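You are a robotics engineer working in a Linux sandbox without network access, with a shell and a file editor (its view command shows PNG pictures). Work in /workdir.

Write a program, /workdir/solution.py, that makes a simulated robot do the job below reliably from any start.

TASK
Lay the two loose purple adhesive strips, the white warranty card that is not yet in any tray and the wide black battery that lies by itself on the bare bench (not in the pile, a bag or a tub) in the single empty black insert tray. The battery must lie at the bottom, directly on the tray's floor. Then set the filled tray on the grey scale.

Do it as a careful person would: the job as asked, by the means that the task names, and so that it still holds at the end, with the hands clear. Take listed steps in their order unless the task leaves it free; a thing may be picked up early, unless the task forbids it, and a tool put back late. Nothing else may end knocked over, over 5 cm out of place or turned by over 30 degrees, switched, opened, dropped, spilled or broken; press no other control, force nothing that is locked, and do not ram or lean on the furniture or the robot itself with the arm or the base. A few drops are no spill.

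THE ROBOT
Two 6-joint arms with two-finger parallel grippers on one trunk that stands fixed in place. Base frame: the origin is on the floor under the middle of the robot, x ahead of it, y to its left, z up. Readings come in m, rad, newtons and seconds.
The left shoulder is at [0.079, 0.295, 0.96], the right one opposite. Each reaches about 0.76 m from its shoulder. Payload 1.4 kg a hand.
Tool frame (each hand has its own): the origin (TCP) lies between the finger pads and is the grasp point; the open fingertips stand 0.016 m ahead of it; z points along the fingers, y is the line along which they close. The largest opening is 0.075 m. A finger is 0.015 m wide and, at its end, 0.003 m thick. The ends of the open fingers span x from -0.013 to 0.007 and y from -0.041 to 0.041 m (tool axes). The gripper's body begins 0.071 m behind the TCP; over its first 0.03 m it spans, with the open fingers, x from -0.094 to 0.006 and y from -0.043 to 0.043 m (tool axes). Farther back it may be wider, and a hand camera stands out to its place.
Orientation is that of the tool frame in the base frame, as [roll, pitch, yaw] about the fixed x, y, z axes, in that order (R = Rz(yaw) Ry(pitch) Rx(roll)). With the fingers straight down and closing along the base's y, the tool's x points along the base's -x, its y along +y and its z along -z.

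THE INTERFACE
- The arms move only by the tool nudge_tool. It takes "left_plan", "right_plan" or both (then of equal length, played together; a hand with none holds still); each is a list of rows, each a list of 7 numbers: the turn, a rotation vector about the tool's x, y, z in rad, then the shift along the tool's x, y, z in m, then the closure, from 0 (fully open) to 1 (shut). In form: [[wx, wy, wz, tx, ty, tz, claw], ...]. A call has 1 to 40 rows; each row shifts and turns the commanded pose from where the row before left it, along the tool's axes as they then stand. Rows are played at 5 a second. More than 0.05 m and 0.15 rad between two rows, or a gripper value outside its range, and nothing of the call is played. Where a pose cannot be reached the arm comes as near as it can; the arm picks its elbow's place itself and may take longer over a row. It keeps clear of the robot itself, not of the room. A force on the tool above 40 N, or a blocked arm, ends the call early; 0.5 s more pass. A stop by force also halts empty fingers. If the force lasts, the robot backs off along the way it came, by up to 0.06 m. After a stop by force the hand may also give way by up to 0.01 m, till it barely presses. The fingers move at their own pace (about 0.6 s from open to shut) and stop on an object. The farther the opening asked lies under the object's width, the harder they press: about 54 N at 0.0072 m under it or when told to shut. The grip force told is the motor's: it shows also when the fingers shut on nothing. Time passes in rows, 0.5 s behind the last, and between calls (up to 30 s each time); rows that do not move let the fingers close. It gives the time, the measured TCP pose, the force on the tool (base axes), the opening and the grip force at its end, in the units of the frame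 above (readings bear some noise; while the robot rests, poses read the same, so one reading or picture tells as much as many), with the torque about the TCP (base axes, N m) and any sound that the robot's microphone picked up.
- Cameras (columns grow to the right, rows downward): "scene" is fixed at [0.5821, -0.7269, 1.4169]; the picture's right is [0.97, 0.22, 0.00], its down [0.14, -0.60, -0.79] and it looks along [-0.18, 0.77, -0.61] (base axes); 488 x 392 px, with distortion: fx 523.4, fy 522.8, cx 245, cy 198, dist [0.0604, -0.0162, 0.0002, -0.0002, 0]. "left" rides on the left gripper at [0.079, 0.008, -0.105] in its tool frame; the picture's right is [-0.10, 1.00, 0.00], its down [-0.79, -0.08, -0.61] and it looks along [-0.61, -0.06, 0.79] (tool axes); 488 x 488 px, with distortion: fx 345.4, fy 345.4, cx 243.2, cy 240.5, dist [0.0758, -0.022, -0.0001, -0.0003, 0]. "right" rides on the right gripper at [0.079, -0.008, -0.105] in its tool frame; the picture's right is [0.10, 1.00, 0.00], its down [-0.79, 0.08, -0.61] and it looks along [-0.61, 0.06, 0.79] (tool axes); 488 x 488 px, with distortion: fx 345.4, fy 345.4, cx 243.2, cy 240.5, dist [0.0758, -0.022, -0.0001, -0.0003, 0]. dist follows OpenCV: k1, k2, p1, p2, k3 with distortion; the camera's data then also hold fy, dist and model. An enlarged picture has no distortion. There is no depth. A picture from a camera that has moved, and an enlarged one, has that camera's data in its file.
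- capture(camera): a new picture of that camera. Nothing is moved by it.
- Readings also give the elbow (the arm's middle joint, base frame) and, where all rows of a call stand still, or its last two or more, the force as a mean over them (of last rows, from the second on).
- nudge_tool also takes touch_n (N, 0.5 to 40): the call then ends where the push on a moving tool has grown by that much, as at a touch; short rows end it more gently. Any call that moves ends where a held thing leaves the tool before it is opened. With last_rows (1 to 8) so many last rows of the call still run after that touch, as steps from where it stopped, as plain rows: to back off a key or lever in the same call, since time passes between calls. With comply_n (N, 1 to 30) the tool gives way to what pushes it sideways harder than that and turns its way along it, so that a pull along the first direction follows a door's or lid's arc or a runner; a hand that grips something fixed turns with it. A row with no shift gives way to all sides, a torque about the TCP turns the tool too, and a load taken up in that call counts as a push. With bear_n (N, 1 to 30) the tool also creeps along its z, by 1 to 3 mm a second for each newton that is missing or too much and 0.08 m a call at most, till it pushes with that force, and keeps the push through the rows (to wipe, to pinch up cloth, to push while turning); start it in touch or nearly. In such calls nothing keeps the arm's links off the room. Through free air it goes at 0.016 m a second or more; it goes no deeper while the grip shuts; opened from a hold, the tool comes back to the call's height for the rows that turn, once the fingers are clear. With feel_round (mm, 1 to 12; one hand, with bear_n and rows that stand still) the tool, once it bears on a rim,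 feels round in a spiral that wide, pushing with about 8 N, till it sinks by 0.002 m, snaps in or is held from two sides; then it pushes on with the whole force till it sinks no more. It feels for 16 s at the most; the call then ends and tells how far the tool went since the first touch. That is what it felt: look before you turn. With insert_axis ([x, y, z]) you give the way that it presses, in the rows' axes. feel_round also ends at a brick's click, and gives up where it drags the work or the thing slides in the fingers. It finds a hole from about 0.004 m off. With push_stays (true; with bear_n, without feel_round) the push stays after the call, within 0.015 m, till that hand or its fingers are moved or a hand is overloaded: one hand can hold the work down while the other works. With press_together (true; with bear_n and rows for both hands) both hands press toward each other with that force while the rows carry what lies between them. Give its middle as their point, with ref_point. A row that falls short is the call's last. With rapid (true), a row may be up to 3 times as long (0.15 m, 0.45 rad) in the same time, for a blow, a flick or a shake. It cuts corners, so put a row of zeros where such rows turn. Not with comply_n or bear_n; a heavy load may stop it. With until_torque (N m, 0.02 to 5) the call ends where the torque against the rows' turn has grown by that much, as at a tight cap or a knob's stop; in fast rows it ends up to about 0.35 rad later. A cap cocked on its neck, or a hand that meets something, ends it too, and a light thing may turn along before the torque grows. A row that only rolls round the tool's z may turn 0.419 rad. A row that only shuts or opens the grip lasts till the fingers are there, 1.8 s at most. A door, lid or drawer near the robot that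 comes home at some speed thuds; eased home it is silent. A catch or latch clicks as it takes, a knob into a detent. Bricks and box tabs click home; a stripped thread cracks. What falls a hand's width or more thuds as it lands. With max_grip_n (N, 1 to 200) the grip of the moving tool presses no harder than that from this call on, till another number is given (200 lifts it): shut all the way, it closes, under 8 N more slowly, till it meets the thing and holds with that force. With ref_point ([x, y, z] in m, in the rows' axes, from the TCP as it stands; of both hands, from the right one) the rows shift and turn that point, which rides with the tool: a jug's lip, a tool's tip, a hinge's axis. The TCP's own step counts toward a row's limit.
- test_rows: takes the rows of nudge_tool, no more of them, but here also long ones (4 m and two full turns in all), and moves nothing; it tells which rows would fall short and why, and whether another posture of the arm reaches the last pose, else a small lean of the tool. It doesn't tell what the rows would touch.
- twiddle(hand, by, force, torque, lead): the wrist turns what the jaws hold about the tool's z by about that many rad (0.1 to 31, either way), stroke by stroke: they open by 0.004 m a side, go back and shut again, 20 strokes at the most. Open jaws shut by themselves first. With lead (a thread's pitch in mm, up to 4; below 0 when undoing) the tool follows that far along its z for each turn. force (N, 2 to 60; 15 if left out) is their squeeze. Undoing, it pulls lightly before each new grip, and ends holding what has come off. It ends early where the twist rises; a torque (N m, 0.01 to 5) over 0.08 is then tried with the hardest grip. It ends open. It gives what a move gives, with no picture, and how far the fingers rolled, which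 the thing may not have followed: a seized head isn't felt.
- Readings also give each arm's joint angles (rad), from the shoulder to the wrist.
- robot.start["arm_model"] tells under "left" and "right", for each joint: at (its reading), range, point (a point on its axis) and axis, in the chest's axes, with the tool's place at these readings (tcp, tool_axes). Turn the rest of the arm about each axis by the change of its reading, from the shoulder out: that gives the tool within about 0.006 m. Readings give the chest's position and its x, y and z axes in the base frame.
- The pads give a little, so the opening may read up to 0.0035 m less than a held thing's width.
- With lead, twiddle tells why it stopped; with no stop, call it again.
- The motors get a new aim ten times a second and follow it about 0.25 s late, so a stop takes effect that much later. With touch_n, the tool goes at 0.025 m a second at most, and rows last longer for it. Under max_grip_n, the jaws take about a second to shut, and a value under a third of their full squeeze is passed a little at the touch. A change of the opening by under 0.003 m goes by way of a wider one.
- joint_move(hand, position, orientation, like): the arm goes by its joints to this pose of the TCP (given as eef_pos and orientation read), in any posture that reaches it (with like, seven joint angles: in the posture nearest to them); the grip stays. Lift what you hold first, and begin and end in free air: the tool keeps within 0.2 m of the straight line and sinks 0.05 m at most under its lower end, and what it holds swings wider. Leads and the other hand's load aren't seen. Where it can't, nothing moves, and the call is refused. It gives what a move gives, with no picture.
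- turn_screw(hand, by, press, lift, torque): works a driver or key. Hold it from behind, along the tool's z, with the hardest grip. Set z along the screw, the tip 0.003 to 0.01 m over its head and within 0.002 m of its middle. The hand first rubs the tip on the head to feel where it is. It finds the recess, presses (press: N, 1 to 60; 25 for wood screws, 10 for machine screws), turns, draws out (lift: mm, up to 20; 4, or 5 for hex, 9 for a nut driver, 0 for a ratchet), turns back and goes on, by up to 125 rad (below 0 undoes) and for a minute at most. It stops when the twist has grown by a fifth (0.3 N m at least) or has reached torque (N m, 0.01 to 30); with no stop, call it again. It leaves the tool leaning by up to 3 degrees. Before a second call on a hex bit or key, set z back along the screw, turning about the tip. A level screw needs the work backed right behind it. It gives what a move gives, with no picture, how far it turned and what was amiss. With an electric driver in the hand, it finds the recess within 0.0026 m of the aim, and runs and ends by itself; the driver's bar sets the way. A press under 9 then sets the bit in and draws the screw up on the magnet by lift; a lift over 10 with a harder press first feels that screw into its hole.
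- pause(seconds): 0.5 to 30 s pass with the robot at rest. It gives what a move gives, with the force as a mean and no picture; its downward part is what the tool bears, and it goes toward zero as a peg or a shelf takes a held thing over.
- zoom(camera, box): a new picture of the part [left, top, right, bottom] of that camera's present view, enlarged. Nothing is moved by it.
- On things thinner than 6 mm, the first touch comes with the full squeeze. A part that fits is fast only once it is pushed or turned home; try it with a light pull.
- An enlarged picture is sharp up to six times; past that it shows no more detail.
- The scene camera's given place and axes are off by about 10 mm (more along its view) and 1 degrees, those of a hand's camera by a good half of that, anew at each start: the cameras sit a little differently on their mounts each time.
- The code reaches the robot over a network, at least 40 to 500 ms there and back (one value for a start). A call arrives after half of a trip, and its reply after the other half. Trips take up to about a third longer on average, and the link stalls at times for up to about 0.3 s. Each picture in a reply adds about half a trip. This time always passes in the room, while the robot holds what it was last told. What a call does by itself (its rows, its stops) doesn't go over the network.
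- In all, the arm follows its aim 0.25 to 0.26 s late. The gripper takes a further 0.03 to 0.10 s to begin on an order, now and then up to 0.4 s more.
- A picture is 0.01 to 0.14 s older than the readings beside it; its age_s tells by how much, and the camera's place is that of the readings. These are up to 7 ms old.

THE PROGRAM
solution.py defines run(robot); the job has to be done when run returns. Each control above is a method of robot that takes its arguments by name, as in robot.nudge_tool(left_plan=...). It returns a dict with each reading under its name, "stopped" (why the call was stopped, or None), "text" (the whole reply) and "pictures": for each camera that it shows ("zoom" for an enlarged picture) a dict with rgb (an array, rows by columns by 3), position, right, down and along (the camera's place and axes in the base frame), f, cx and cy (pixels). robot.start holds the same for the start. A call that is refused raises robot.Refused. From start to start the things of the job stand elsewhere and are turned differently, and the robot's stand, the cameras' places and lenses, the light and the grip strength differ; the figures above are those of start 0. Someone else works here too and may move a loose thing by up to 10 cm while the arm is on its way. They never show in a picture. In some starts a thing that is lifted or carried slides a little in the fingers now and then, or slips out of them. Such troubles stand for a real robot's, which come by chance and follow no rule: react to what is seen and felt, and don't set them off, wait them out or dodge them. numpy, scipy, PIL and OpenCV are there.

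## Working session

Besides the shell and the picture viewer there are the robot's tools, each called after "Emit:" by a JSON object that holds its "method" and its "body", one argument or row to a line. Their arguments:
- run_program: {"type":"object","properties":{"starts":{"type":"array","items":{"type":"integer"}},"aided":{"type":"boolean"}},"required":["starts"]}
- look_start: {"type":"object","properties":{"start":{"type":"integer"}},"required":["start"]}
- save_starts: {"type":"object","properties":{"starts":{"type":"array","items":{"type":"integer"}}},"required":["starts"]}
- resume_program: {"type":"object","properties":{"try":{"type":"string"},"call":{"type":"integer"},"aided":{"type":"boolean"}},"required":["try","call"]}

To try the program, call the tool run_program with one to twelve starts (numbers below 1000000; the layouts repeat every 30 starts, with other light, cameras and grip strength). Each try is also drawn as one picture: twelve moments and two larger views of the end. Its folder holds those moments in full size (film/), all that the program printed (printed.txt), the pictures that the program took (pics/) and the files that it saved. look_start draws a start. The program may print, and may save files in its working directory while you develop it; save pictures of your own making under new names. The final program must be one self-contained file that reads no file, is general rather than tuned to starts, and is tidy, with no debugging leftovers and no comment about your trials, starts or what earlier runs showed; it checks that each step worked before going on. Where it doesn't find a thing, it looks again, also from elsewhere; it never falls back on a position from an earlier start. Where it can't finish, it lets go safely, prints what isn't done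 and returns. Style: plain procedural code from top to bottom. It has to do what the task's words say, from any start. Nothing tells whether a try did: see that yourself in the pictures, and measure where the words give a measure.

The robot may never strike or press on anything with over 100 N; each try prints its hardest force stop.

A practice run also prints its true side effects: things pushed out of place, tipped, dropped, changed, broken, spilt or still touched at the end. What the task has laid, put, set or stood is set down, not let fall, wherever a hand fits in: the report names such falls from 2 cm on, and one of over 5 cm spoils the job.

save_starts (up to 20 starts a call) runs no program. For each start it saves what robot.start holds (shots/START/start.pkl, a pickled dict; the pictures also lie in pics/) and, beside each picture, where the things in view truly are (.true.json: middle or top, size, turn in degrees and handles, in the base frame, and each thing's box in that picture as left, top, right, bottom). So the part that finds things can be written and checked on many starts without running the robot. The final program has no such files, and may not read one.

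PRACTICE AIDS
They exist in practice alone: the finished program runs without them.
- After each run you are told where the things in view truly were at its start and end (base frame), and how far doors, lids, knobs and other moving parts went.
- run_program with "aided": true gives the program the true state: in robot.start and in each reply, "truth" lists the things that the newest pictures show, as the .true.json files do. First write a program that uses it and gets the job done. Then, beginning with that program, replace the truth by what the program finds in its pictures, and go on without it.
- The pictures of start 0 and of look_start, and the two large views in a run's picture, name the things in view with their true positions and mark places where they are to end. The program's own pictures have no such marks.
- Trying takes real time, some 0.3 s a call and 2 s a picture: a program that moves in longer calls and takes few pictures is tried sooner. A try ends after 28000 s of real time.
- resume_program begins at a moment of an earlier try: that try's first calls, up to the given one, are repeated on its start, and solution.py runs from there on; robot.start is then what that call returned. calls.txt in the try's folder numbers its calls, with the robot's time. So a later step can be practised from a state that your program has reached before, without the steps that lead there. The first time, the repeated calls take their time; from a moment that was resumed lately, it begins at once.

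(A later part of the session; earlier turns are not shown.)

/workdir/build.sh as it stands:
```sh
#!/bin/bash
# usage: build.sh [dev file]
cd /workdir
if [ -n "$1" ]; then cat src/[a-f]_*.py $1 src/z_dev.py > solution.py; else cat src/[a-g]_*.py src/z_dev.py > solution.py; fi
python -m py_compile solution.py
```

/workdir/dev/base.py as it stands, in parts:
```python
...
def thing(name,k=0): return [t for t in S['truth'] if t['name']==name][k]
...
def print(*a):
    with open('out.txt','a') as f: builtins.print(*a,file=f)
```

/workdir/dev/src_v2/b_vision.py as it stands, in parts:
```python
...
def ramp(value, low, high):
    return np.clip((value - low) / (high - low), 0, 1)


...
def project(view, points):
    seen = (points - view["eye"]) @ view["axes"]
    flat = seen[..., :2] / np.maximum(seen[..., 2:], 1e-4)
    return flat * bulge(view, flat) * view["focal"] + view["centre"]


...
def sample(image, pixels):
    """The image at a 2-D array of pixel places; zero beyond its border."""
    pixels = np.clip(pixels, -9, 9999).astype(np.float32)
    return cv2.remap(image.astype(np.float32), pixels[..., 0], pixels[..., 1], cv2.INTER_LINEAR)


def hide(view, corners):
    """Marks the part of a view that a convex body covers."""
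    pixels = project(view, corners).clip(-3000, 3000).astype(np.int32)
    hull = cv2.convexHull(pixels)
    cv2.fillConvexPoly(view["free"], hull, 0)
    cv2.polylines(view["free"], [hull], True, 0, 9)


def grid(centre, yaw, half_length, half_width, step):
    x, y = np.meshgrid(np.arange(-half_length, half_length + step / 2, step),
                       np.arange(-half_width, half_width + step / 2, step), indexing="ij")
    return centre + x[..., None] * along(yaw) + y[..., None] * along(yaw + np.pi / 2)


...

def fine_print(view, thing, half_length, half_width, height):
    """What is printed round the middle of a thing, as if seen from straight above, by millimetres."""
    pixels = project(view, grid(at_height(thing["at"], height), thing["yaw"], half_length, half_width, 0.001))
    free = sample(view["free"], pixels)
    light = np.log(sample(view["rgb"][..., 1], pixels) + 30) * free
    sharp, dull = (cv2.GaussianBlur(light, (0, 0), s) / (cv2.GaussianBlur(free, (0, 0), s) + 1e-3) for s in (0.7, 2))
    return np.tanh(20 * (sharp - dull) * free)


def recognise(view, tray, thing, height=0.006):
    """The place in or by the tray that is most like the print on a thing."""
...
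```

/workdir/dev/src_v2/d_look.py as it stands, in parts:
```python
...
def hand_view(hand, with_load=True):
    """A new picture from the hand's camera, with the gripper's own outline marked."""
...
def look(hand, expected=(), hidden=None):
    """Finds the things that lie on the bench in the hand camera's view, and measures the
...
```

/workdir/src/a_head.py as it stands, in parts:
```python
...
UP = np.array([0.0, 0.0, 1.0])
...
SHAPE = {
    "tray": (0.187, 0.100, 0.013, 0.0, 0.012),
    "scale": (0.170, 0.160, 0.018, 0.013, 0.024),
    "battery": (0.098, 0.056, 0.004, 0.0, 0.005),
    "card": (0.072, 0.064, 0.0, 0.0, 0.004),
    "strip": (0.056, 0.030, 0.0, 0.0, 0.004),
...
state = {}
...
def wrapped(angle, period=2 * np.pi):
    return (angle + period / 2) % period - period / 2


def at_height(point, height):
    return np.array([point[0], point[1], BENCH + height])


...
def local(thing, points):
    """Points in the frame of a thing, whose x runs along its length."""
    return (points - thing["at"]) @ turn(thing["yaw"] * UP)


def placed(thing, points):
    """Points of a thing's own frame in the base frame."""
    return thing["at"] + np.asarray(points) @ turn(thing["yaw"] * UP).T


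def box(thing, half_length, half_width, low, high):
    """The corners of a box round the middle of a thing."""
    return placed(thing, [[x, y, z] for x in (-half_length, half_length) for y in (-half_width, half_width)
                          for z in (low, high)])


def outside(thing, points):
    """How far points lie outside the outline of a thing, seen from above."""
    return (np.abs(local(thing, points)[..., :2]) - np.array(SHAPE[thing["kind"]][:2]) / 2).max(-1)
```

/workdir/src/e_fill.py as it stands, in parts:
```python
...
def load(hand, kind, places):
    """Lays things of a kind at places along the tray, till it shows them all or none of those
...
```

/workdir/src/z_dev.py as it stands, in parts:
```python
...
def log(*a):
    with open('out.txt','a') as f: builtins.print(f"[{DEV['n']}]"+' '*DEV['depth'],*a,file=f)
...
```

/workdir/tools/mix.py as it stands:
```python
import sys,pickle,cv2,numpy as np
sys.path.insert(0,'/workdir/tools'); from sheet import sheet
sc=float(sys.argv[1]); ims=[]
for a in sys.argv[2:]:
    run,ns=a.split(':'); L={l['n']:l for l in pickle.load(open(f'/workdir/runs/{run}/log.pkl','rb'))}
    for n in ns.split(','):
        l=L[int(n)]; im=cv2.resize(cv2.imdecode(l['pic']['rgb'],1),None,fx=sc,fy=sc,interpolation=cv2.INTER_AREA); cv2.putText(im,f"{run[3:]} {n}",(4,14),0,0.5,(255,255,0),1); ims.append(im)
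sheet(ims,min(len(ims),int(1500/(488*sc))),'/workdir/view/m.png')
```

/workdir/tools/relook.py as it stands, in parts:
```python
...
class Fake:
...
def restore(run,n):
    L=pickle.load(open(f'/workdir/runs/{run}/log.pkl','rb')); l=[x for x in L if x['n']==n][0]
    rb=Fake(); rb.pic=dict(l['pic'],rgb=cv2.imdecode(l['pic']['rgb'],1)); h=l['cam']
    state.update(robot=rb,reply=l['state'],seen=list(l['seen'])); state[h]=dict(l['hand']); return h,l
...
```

```bash
cd /workdir && ./build.sh && cat > tools/rim.py <<'E'
import sys; sys.path.insert(0,'/workdir/tools')
from relook import *
def seen_at(run,n):
    h,l=restore(run,n); state[h]['errors']=[]; return look(h),l
def printed(run,n,kind,pick=0):
    (v,things),l=seen_at(run,n); t=[t for t in things if t['kind']==kind]; t=sorted(t,key=lambda t:t['at'][0])[pick]
    L,W,H=SHAPE[kind][:3]; rim=0.003 if kind=='card' else -0.003
    return dict(t,print=fine_print(v,t,L/2+rim,W/2+rim,H))
for run,n0,kind,ns in (('031_start19',10,'battery',(33,51)),('031_start20',19,'battery',(37,56)),('031_start21',19,'battery',(41,43,72)),('031_start22',10,'battery',(34,36,60)),
    ('031_start20',58,'card',(84,104)),('031_start22',62,'card',(85,110)),('027_start10',125,'strip',(148,167,169,171,173))):
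    th=printed(run,n0,kind)
    for n in ns:
        (v,things),l=seen_at(run,n); tray=([t for t in things if t['kind']=='tray']+[l['tray']])[0]
        out=[]
        if kind=='strip': hide(v,box(tray,0.095,0.05,0,0.013)); around=th
        else: around=tray
        for hh in (0.002,0.006,0.014):
            r=recognise(v,around,th,hh); out.append(f"{r['score']:.2f} {(local(tray,r['at'])[:2]*1000).round()} {np.degrees(wrapped(r['yaw']-tray['yaw'],np.pi)):.0f}")
        print(run,n,kind,' | '.join(out))
E
python tools/rim.py
```

```text
031_start19 33 battery 0.57 [-51.   4.] 0 | 0.63 [-49.   4.] 0 | 0.57 [-46.   4.] 2
031_start19 51 battery 0.80 [-2.  0.] 0 | 0.76 [0. 0.] 0 | 0.59 [3. 1.] 0
031_start20 37 battery 0.52 [-44.  -5.] 2 | 0.58 [-40.  -5.] 2 | 0.64 [-36.  -5.] 2
031_start20 56 battery 0.77 [6. 5.] 0 | 0.78 [7. 5.] 0 | 0.61 [9. 5.] 0
031_start21 41 battery 0.44 [-114.   -6.] 0 | 0.51 [-114.   -6.] 2 | 0.51 [-108.   -6.] 2
031_start21 43 battery 0.40 [-104.   11.] 2 | 0.46 [-113.   -8.] 2 | 0.53 [-114.   -9.] 2
031_start21 72 battery 0.35 [ 37. -69.] 0 | 0.32 [ 33. -68.] 0 | 0.33 [ 37. -68.] 0
031_start22 34 battery 0.53 [-88.  -6.] -2 | 0.52 [-86.  -6.] 0 | 0.49 [-80.  -6.] 0
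031_start22 36 battery 0.51 [-92.  -4.] 0 | 0.51 [-89.  -4.] 0 | 0.48 [-82.  -3.] -2
031_start22 60 battery 0.60 [-6. -3.] 0 | 0.58 [-4. -3.] 0 | 0.49 [-1. -3.] 0
031_start20 84 card 0.32 [51. 82.] -90 | 0.52 [  4. -36.] -8 | 0.77 [  6. -35.] -6
031_start20 104 card 0.61 [-1.  1.] -6 | 0.74 [0. 1.] -4 | 0.63 [4. 1.] -4
031_start22 85 card 0.39 [-46.  10.] 0 | 0.40 [-44.   9.] 0 | 0.40 [ -5. -47.] 4
031_start22 110 card 0.87 [  -1. -113.] -4 | 0.77 [   1. -111.] -4 | 0.38 [   5. -108.] -4
027_start10 148 strip 0.40 [ -63. -220.] 78 | 0.39 [-136. -219.] 78 | 0.41 [-252. -151.] 30
027_start10 167 strip 0.56 [-128. -139.] 32 | 0.58 [-125. -139.] 32 | 0.60 [-119. -137.] 36
027_start10 169 strip 0.63 [-127. -138.] 35 | 0.63 [-124. -138.] 37 | 0.68 [-120. -136.] 35
027_start10 171 strip 0.65 [-126. -140.] 34 | 0.66 [-123. -140.] 36 | 0.69 [-118. -140.] 34
027_start10 173 strip 0.51 [-125. -140.] 39 | 0.54 [-123. -138.] 39 | 0.58 [-119. -134.] 39
```

```bash
cd /workdir && cat >> src/b_vision.py <<'E'


def overhang(view, tray):
    """The points of a sheet that lies over the tray's rim or close by it, beyond the floor."""
    points = grid(tray["at"] + 0.01 * UP, tray["yaw"], 0.2, 0.15, 0.001)
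    distance = outside(tray, points)
    sheet = sample(view["strip"] * view["free"], project(view, points)) > 0.5
    sheet = cv2.morphologyEx(sheet.astype(np.uint8), cv2.MORPH_CLOSE, np.ones((3, 3))) * (distance > -0.004)
    count, labels = cv2.connectedComponents(cv2.morphologyEx(sheet, cv2.MORPH_OPEN, np.ones((9, 9))))
    for label in range(1, count):
        blob = labels == label
        if distance[blob].min() < 0.015 and 150 < blob.sum() < 6000:
            return points[blob]
    return None
E
./build.sh; cat > tools/over.py <<'E'
import sys,glob,os; sys.path.insert(0,'/workdir/tools')
from relook import *
from multiprocessing import Pool
def one(run):
    L=pickle.load(open(f'/workdir/runs/{run}/log.pkl','rb')); out=[]; tot=0
    for i,l in enumerate(L[:-1]):
        if l['cam']=='scene' or l['hand']['mount'] is None or l['hand']['holding'] or 'errors' not in l['hand']: continue
        if l['state'][l['cam']+'_eef_pos'][2]<0.88: continue
        rb=Fake(); rb.pic=dict(l['pic'],rgb=cv2.imdecode(l['pic']['rgb'],1)); h=l['cam']
        state.update(robot=rb,reply=l['state'],seen=list(l['seen'])); state[h]=dict(l['hand'])
        v,things=look(h); t=[t for t in things if t['kind']=='tray' and t['shown']>0.5]
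        if not t: continue
        tot+=1; p=overhang(v,t[0])
        if p is not None: out.append(f"{l['n']}:{len(p)}@{(local(t[0],p.mean(0))[:2]*1000).round()}")
    return run,tot,out
if __name__=='__main__':
    runs=[os.path.basename(r) for a in sys.argv[1:] for r in sorted(glob.glob('/workdir/runs/'+a))]
    with Pool(4) as P:
        for r in P.map(one,runs): print(*r)
E
nproc; time python tools/over.py '027_*' '031_*' '026_*'
```

```text
2
027_start10 10 []
027_start13 11 []
027_start14 7 []
027_start15 7 []
027_start16 7 []
027_start4 7 []
027_start7 7 []
027_start8 7 []
031_start19 7 ['33:158@[-95. -16.]', '140:907@[-39. -65.]']
031_start20 7 ['37:1042@[101. -19.]', '84:1765@[  4. -58.]', '131:772@[  3. -57.]', '159:169@[ 10. -52.]']
031_start21 4 ['43:322@[-104.  -24.]']
031_start22 8 ['36:1884@[-113.  -14.]', '85:2946@[ -4. -66.]', '176:768@[-22. -59.]']
026_start11 0 []
026_start27 0 []
026_start4 0 []
026_start7 0 []
026_start8 0 []
026_start9 0 []
real	1m56.139s
user	3m43.392s
sys	0m4.562s
```

```bash
cd /workdir && python tools/mix.py 0.75 031_start19:33 031_start20:37 031_start21:43 031_start22:36
```

```text
(no output)
```

View /workdir/view/m.png

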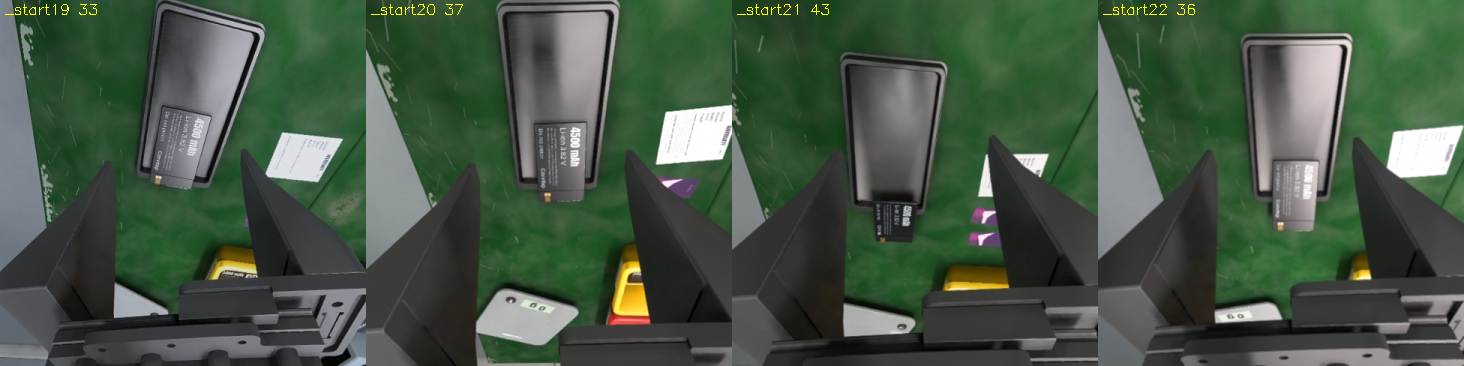

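```bash
cd /workdir && python - <<'E' > /tmp/args
import pickle
for r in ('027_start4','027_start7','027_start15','027_start16'):
    L=pickle.load(open(f'/workdir/runs/{r}/log.pkl','rb')); ns=[i for i,l in enumerate(L) if l['hand'].get('holding')=='tray']
    print(f"{r}:"+','.join(str(L[i]['n']) for i in (ns[1],ns[2],ns[2]+1)),end=' ')
E
python tools/mix.py 0.5 $(cat /tmp/args)
```

```text
(no output)
```

View /workdir/view/m.png

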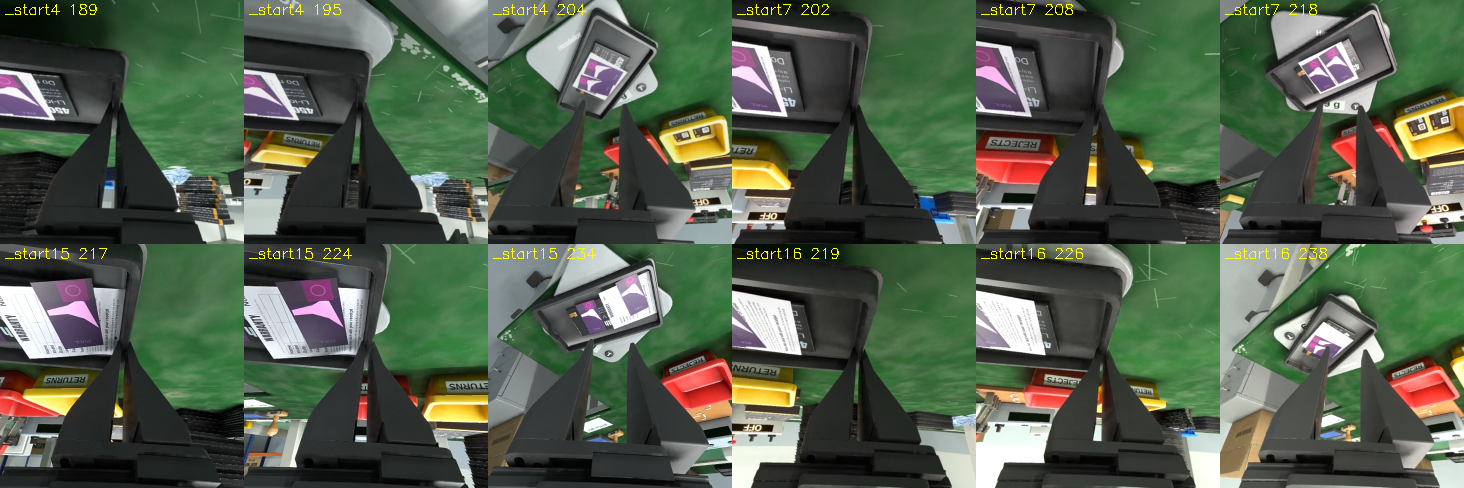

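```bash
cd /workdir && python - <<'E'
p='src/b_vision.py'; s=open(p).read()
a=s.index("def fine_print"); b=s.index("def overhang")
s=s[:a]+'''def fine_print(view, points):
    """What is printed on a grid of points, as if seen from straight above."""
    pixels = project(view, points)
    free = sample(view["free"], pixels)
    light = np.log(sample(view["rgb"][..., 1], pixels) + 30) * free
    sharp, dull = (cv2.GaussianBlur(light, (0, 0), s) / (cv2.GaussianBlur(free, (0, 0), s) + 1e-3) for s in (0.7, 2))
    return np.tanh(20 * (sharp - dull) * free)


def with_print(view, thing):
    """A thing together with what its top looks like, by millimetres."""
    length, width, height = SHAPE[thing["kind"]][:3]
    rim = 0.003 if thing["kind"] in ("card", "tray") else -0.003
    points = grid(at_height(thing["at"], min(height, 0.009)), thing["yaw"], length / 2 + rim, width / 2 + rim, 0.001)
    return dict(thing, print=fine_print(view, points))


def recognise(view, thing, centre, reach, heights):
    """The place within reach of centre, at one of several heights, that is most like a thing's print."""
    half = round(1000 * reach) + len(thing["print"]) // 2
    grain = np.random.default_rng(0).normal(0, 0.2, (2 * half + 1, 2 * half + 1)).astype(np.float32)
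    sightings = []
    for height in heights:
        whole = fine_print(view, grid(at_height(centre, height), 0, half / 1000, half / 1000, 0.001))
        for degrees in range(0, 360, 2):
            turned = cv2.warpAffine(whole, cv2.getRotationMatrix2D((half, half), -degrees, 1), whole.shape)
            _, score, _, corner = cv2.minMaxLoc(cv2.matchTemplate(turned + grain, thing["print"], cv2.TM_CCOEFF_NORMED))
            frame = {"at": at_height(centre, 0), "yaw": np.radians(degrees)}
            middle = (corner[::-1] + np.array(thing["print"].shape) // 2 - half) / 1000
            sightings.append(dict(thing, at=placed(frame, [*middle, 0]), yaw=frame["yaw"], score=score, raised=height))
    return max(sightings, key=lambda sighting: sighting["score"])


'''+s[b:]
open(p,'w').write(s)
E
./build.sh; cat > tools/fin.py <<'E'
import sys,re,time; sys.path.insert(0,'/workdir/tools')
from relook import *
for run in sys.argv[1:]:
    txt=open(f'/workdir/runs/{run}/out.txt').read()
    n0=int(re.findall(r'\[(\d+)\] *> take_tray',txt)[-1]); n1=int(re.findall(r'\[(\d+)\] *< stands_on',txt)[0])
    h,l=restore(run,n0); v,things=look(h); t=[t for t in things if t['kind']=='tray'][0]
    a=with_print(v,t); b=dict(t,print=fine_print(v,grid(at_height(t['at'],0.007),t['yaw'],0.06,0.036,0.001)))
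    h,l=restore(run,n1); sc=[t for t in l['seen'] if t['kind']=='scale'][0]; v,things=look(h,[sc],box(l['tray'],0.1,0.057,0.018,0.031)); sc=[t for t in things if t['kind']=='scale'][0]
    v=dict(v,free=hand_view(h)['free'])
    out=[]
    for th in (a,b):
        t0=time.time(); r=recognise(v,th,sc['at'],0.1,(0.009,0.018,0.027)); out.append(f"{r['score']:.2f} h{r['raised']} {(local(sc,r['at'])[:2]*1000).round()} {time.time()-t0:.1f}s")
    # false: same print sought in a view of the bench without the tray
    n2=int(re.findall(r'\[(\d+)\] *< try_berth',txt)[0]); h,l=restore(run,n2); v=hand_view(h)
    out.append('false %.2f'%recognise(v,a,sc['at'],0.1,(0.018,))['score'])
    print(run,' | '.join(out), 'sc m%.2f v%.2f'%(sc['match'],sc['shown']))
E
python tools/fin.py $(ls runs | grep ^027)
```

```text
027_start10 0.36 h0.027 [6. 2.] 1.4s | 0.69 h0.027 [6. 4.] 1.3s | false 0.16 sc m1.00 v0.28
027_start13 0.28 h0.027 [20.  1.] 1.3s | 0.49 h0.027 [21.  2.] 1.2s | false 0.20 sc m1.00 v0.28
027_start14 0.24 h0.018 [6. 6.] 1.3s | 0.48 h0.027 [-5. 13.] 1.0s | false 0.18 sc m1.00 v0.29
027_start15 0.26 h0.018 [-1. -7.] 1.4s | 0.31 h0.018 [-0. -7.] 1.2s | false 0.14 sc m0.71 v0.28
027_start16 0.35 h0.027 [17.  1.] 1.5s | 0.52 h0.027 [17.  3.] 1.2s | false 0.21 sc m0.84 v0.32
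027_start4 0.41 h0.027 [5. 3.] 1.5s | 0.63 h0.018 [10. -4.] 1.2s | false 0.19 sc m1.00 v0.40
027_start7 0.53 h0.018 [-8. -1.] 1.3s | 0.68 h0.018 [-9. -2.] 1.1s | false 0.17 sc m0.86 v0.36
027_start8 0.25 h0.027 [ 9. 10.] 1.4s | 0.62 h0.027 [ 9. 11.] 1.2s | false 0.19 sc m0.95 v0.44
```

```bash
cd /workdir && cat > tools/fin.py <<'E'
import sys,re,time; sys.path.insert(0,'/workdir/tools')
from relook import *
def darkness(v):
    soft=cv2.GaussianBlur(v['rgb'],(0,0),0.8); level=np.median(soft[...,1][v['green']>0.9])
    return (1-v['green'])*ramp(soft.max(-1)/level,1.35,0.75)
def walls(view, centre, heights):
    dark=darkness(view); sightings=[]
    for height in heights:
        points = grid(at_height(centre, height), 0, 0.21, 0.21, 0.002)
        px=project(view, points); free=sample(view['free'],px)
        d = (sample(dark, px)-0.4)*free
        for yaw in np.radians(np.arange(0, 180, 3)):
            tray = {"kind": "tray", "at": points[55,55], "yaw": yaw}
            distance = outside(tray, points[:111,:111])
            band, ring = np.abs(distance+0.006)<0.006, np.abs(distance-0.006)<0.005
            _,score,_,corner = cv2.minMaxLoc(cv2.matchTemplate(d.astype(np.float32), (band / band.sum() - ring / ring.sum()).astype(np.float32), cv2.TM_CCORR))
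            sightings.append(dict(tray,at=at_height(points[corner[1]+55,corner[0]+55],0),score=score,raised=height))
    return max(sightings,key=lambda s:s['score'])
ims=[]
for run in sys.argv[1:]:
    txt=open(f'/workdir/runs/{run}/out.txt').read()
    n1=int(re.findall(r'\[(\d+)\] *< stands_on',txt)[0])
    h,l=restore(run,n1); sc=[t for t in l['seen'] if t['kind']=='scale'][0]; v,things=look(h,[sc],box(l['tray'],0.1,0.057,0.018,0.031)); sc=[t for t in things if t['kind']=='scale'][0]
    v=dict(v,free=hand_view(h)['free'])
    out=[]
    t0=time.time(); r=walls(v,sc['at'],(0.007,0.016,0.025)); out.append(f"{r['score']:.2f} h{r['raised']} {((r['at']-sc['at'])[:2]*1000).round()} y{np.degrees(r['yaw']):.0f} {time.time()-t0:.1f}s")
    T={t['name']:t for t in l['truth'] if t['centre'][1]<0.4}; out.append(f"true {(np.subtract(T['insert tray']['centre'],T['check scale']['centre'])[:2]*1000).round()} y{T['insert tray']['yaw']%180:.0f}")
    ims.append(np.dstack([(darkness(v)*255).astype(np.uint8)]*3)[::2,::2])
    n2=int(re.findall(r'\[(\d+)\] *< plan_carry',txt)[0]); h,l=restore(run,n2); v=hand_view(h)
    out.append('false %.2f'%walls(v,sc['at'],(0.016,))['score'])
    n0=int(re.findall(r'\[(\d+)\] *> take_tray',txt)[-1]); h,l=restore(run,n0); v,things=look(h); t=[t for t in things if t['kind']=='tray'][0]
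    r=walls(v,t['at'],(0.007,0.016,0.025)); out.append(f"bench {r['score']:.2f} h{r['raised']} {((r['at']-t['at'])[:2]*1000).round()}")
    print(run,' | '.join(out))
sheet(ims,4,'/workdir/view/m.png')
E
python tools/fin.py $(ls runs | grep ^027)
```

```text
Traceback (most recent call last):
  File "/workdir/tools/fin.py", line 27, in <module>
    T={t['name']:t for t in l['truth'] if t['centre'][1]<0.4}; out.append(f"true {(np.subtract(T['insert tray']['centre'],T['check scale']['centre'])[:2]*1000).round()} y{T['insert tray']['yaw']%180:.0f}")
                                          ~^^^^^^^^^^
KeyError: 'centre'
```

```bash
cd /workdir && sed -i "s/if t\['centre'\]\[1\]<0.4}/if 'centre' in t and t['centre'][1]<0.4}/" tools/fin.py && python tools/fin.py $(ls runs | grep ^027)
```

```text
027_start10 0.51 h0.025 [-4. -8.] y126 0.4s | true [-2. -5.] y127 | false 0.12 | bench 0.62 h0.007 [ 0. -2.]
027_start13 0.48 h0.025 [-8.  6.] y66 0.4s | true [-6.  8.] y67 | false 0.12 | bench 0.57 h0.007 [2. 0.]
027_start14 0.51 h0.025 [-16.  10.] y147 0.4s | true [-8. 10.] y148 | false 0.13 | bench 0.64 h0.007 [0. 0.]
027_start15 0.59 h0.025 [-10.  -8.] y120 0.4s | true [-7. -7.] y119 | false 0.10 | bench 0.56 h0.007 [2. 2.]
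027_start16 0.58 h0.025 [-12. -12.] y153 0.4s | true [ -6. -14.] y151 | false 0.10 | bench 0.60 h0.007 [0. 0.]
027_start4 0.55 h0.025 [4. 6.] y168 0.4s | true [7. 6.] y168 | false 0.11 | bench 0.61 h0.025 [ -4. -14.]
027_start7 0.57 h0.025 [-12.  -6.] y138 0.4s | true [-13.  -2.] y135 | false 0.15 | bench 0.61 h0.016 [ 0. -8.]
027_start8 0.56 h0.025 [  6. -12.] y12 0.4s | true [ 10. -11.] y12 | false 0.11 | bench 0.62 h0.007 [0. 0.]
```

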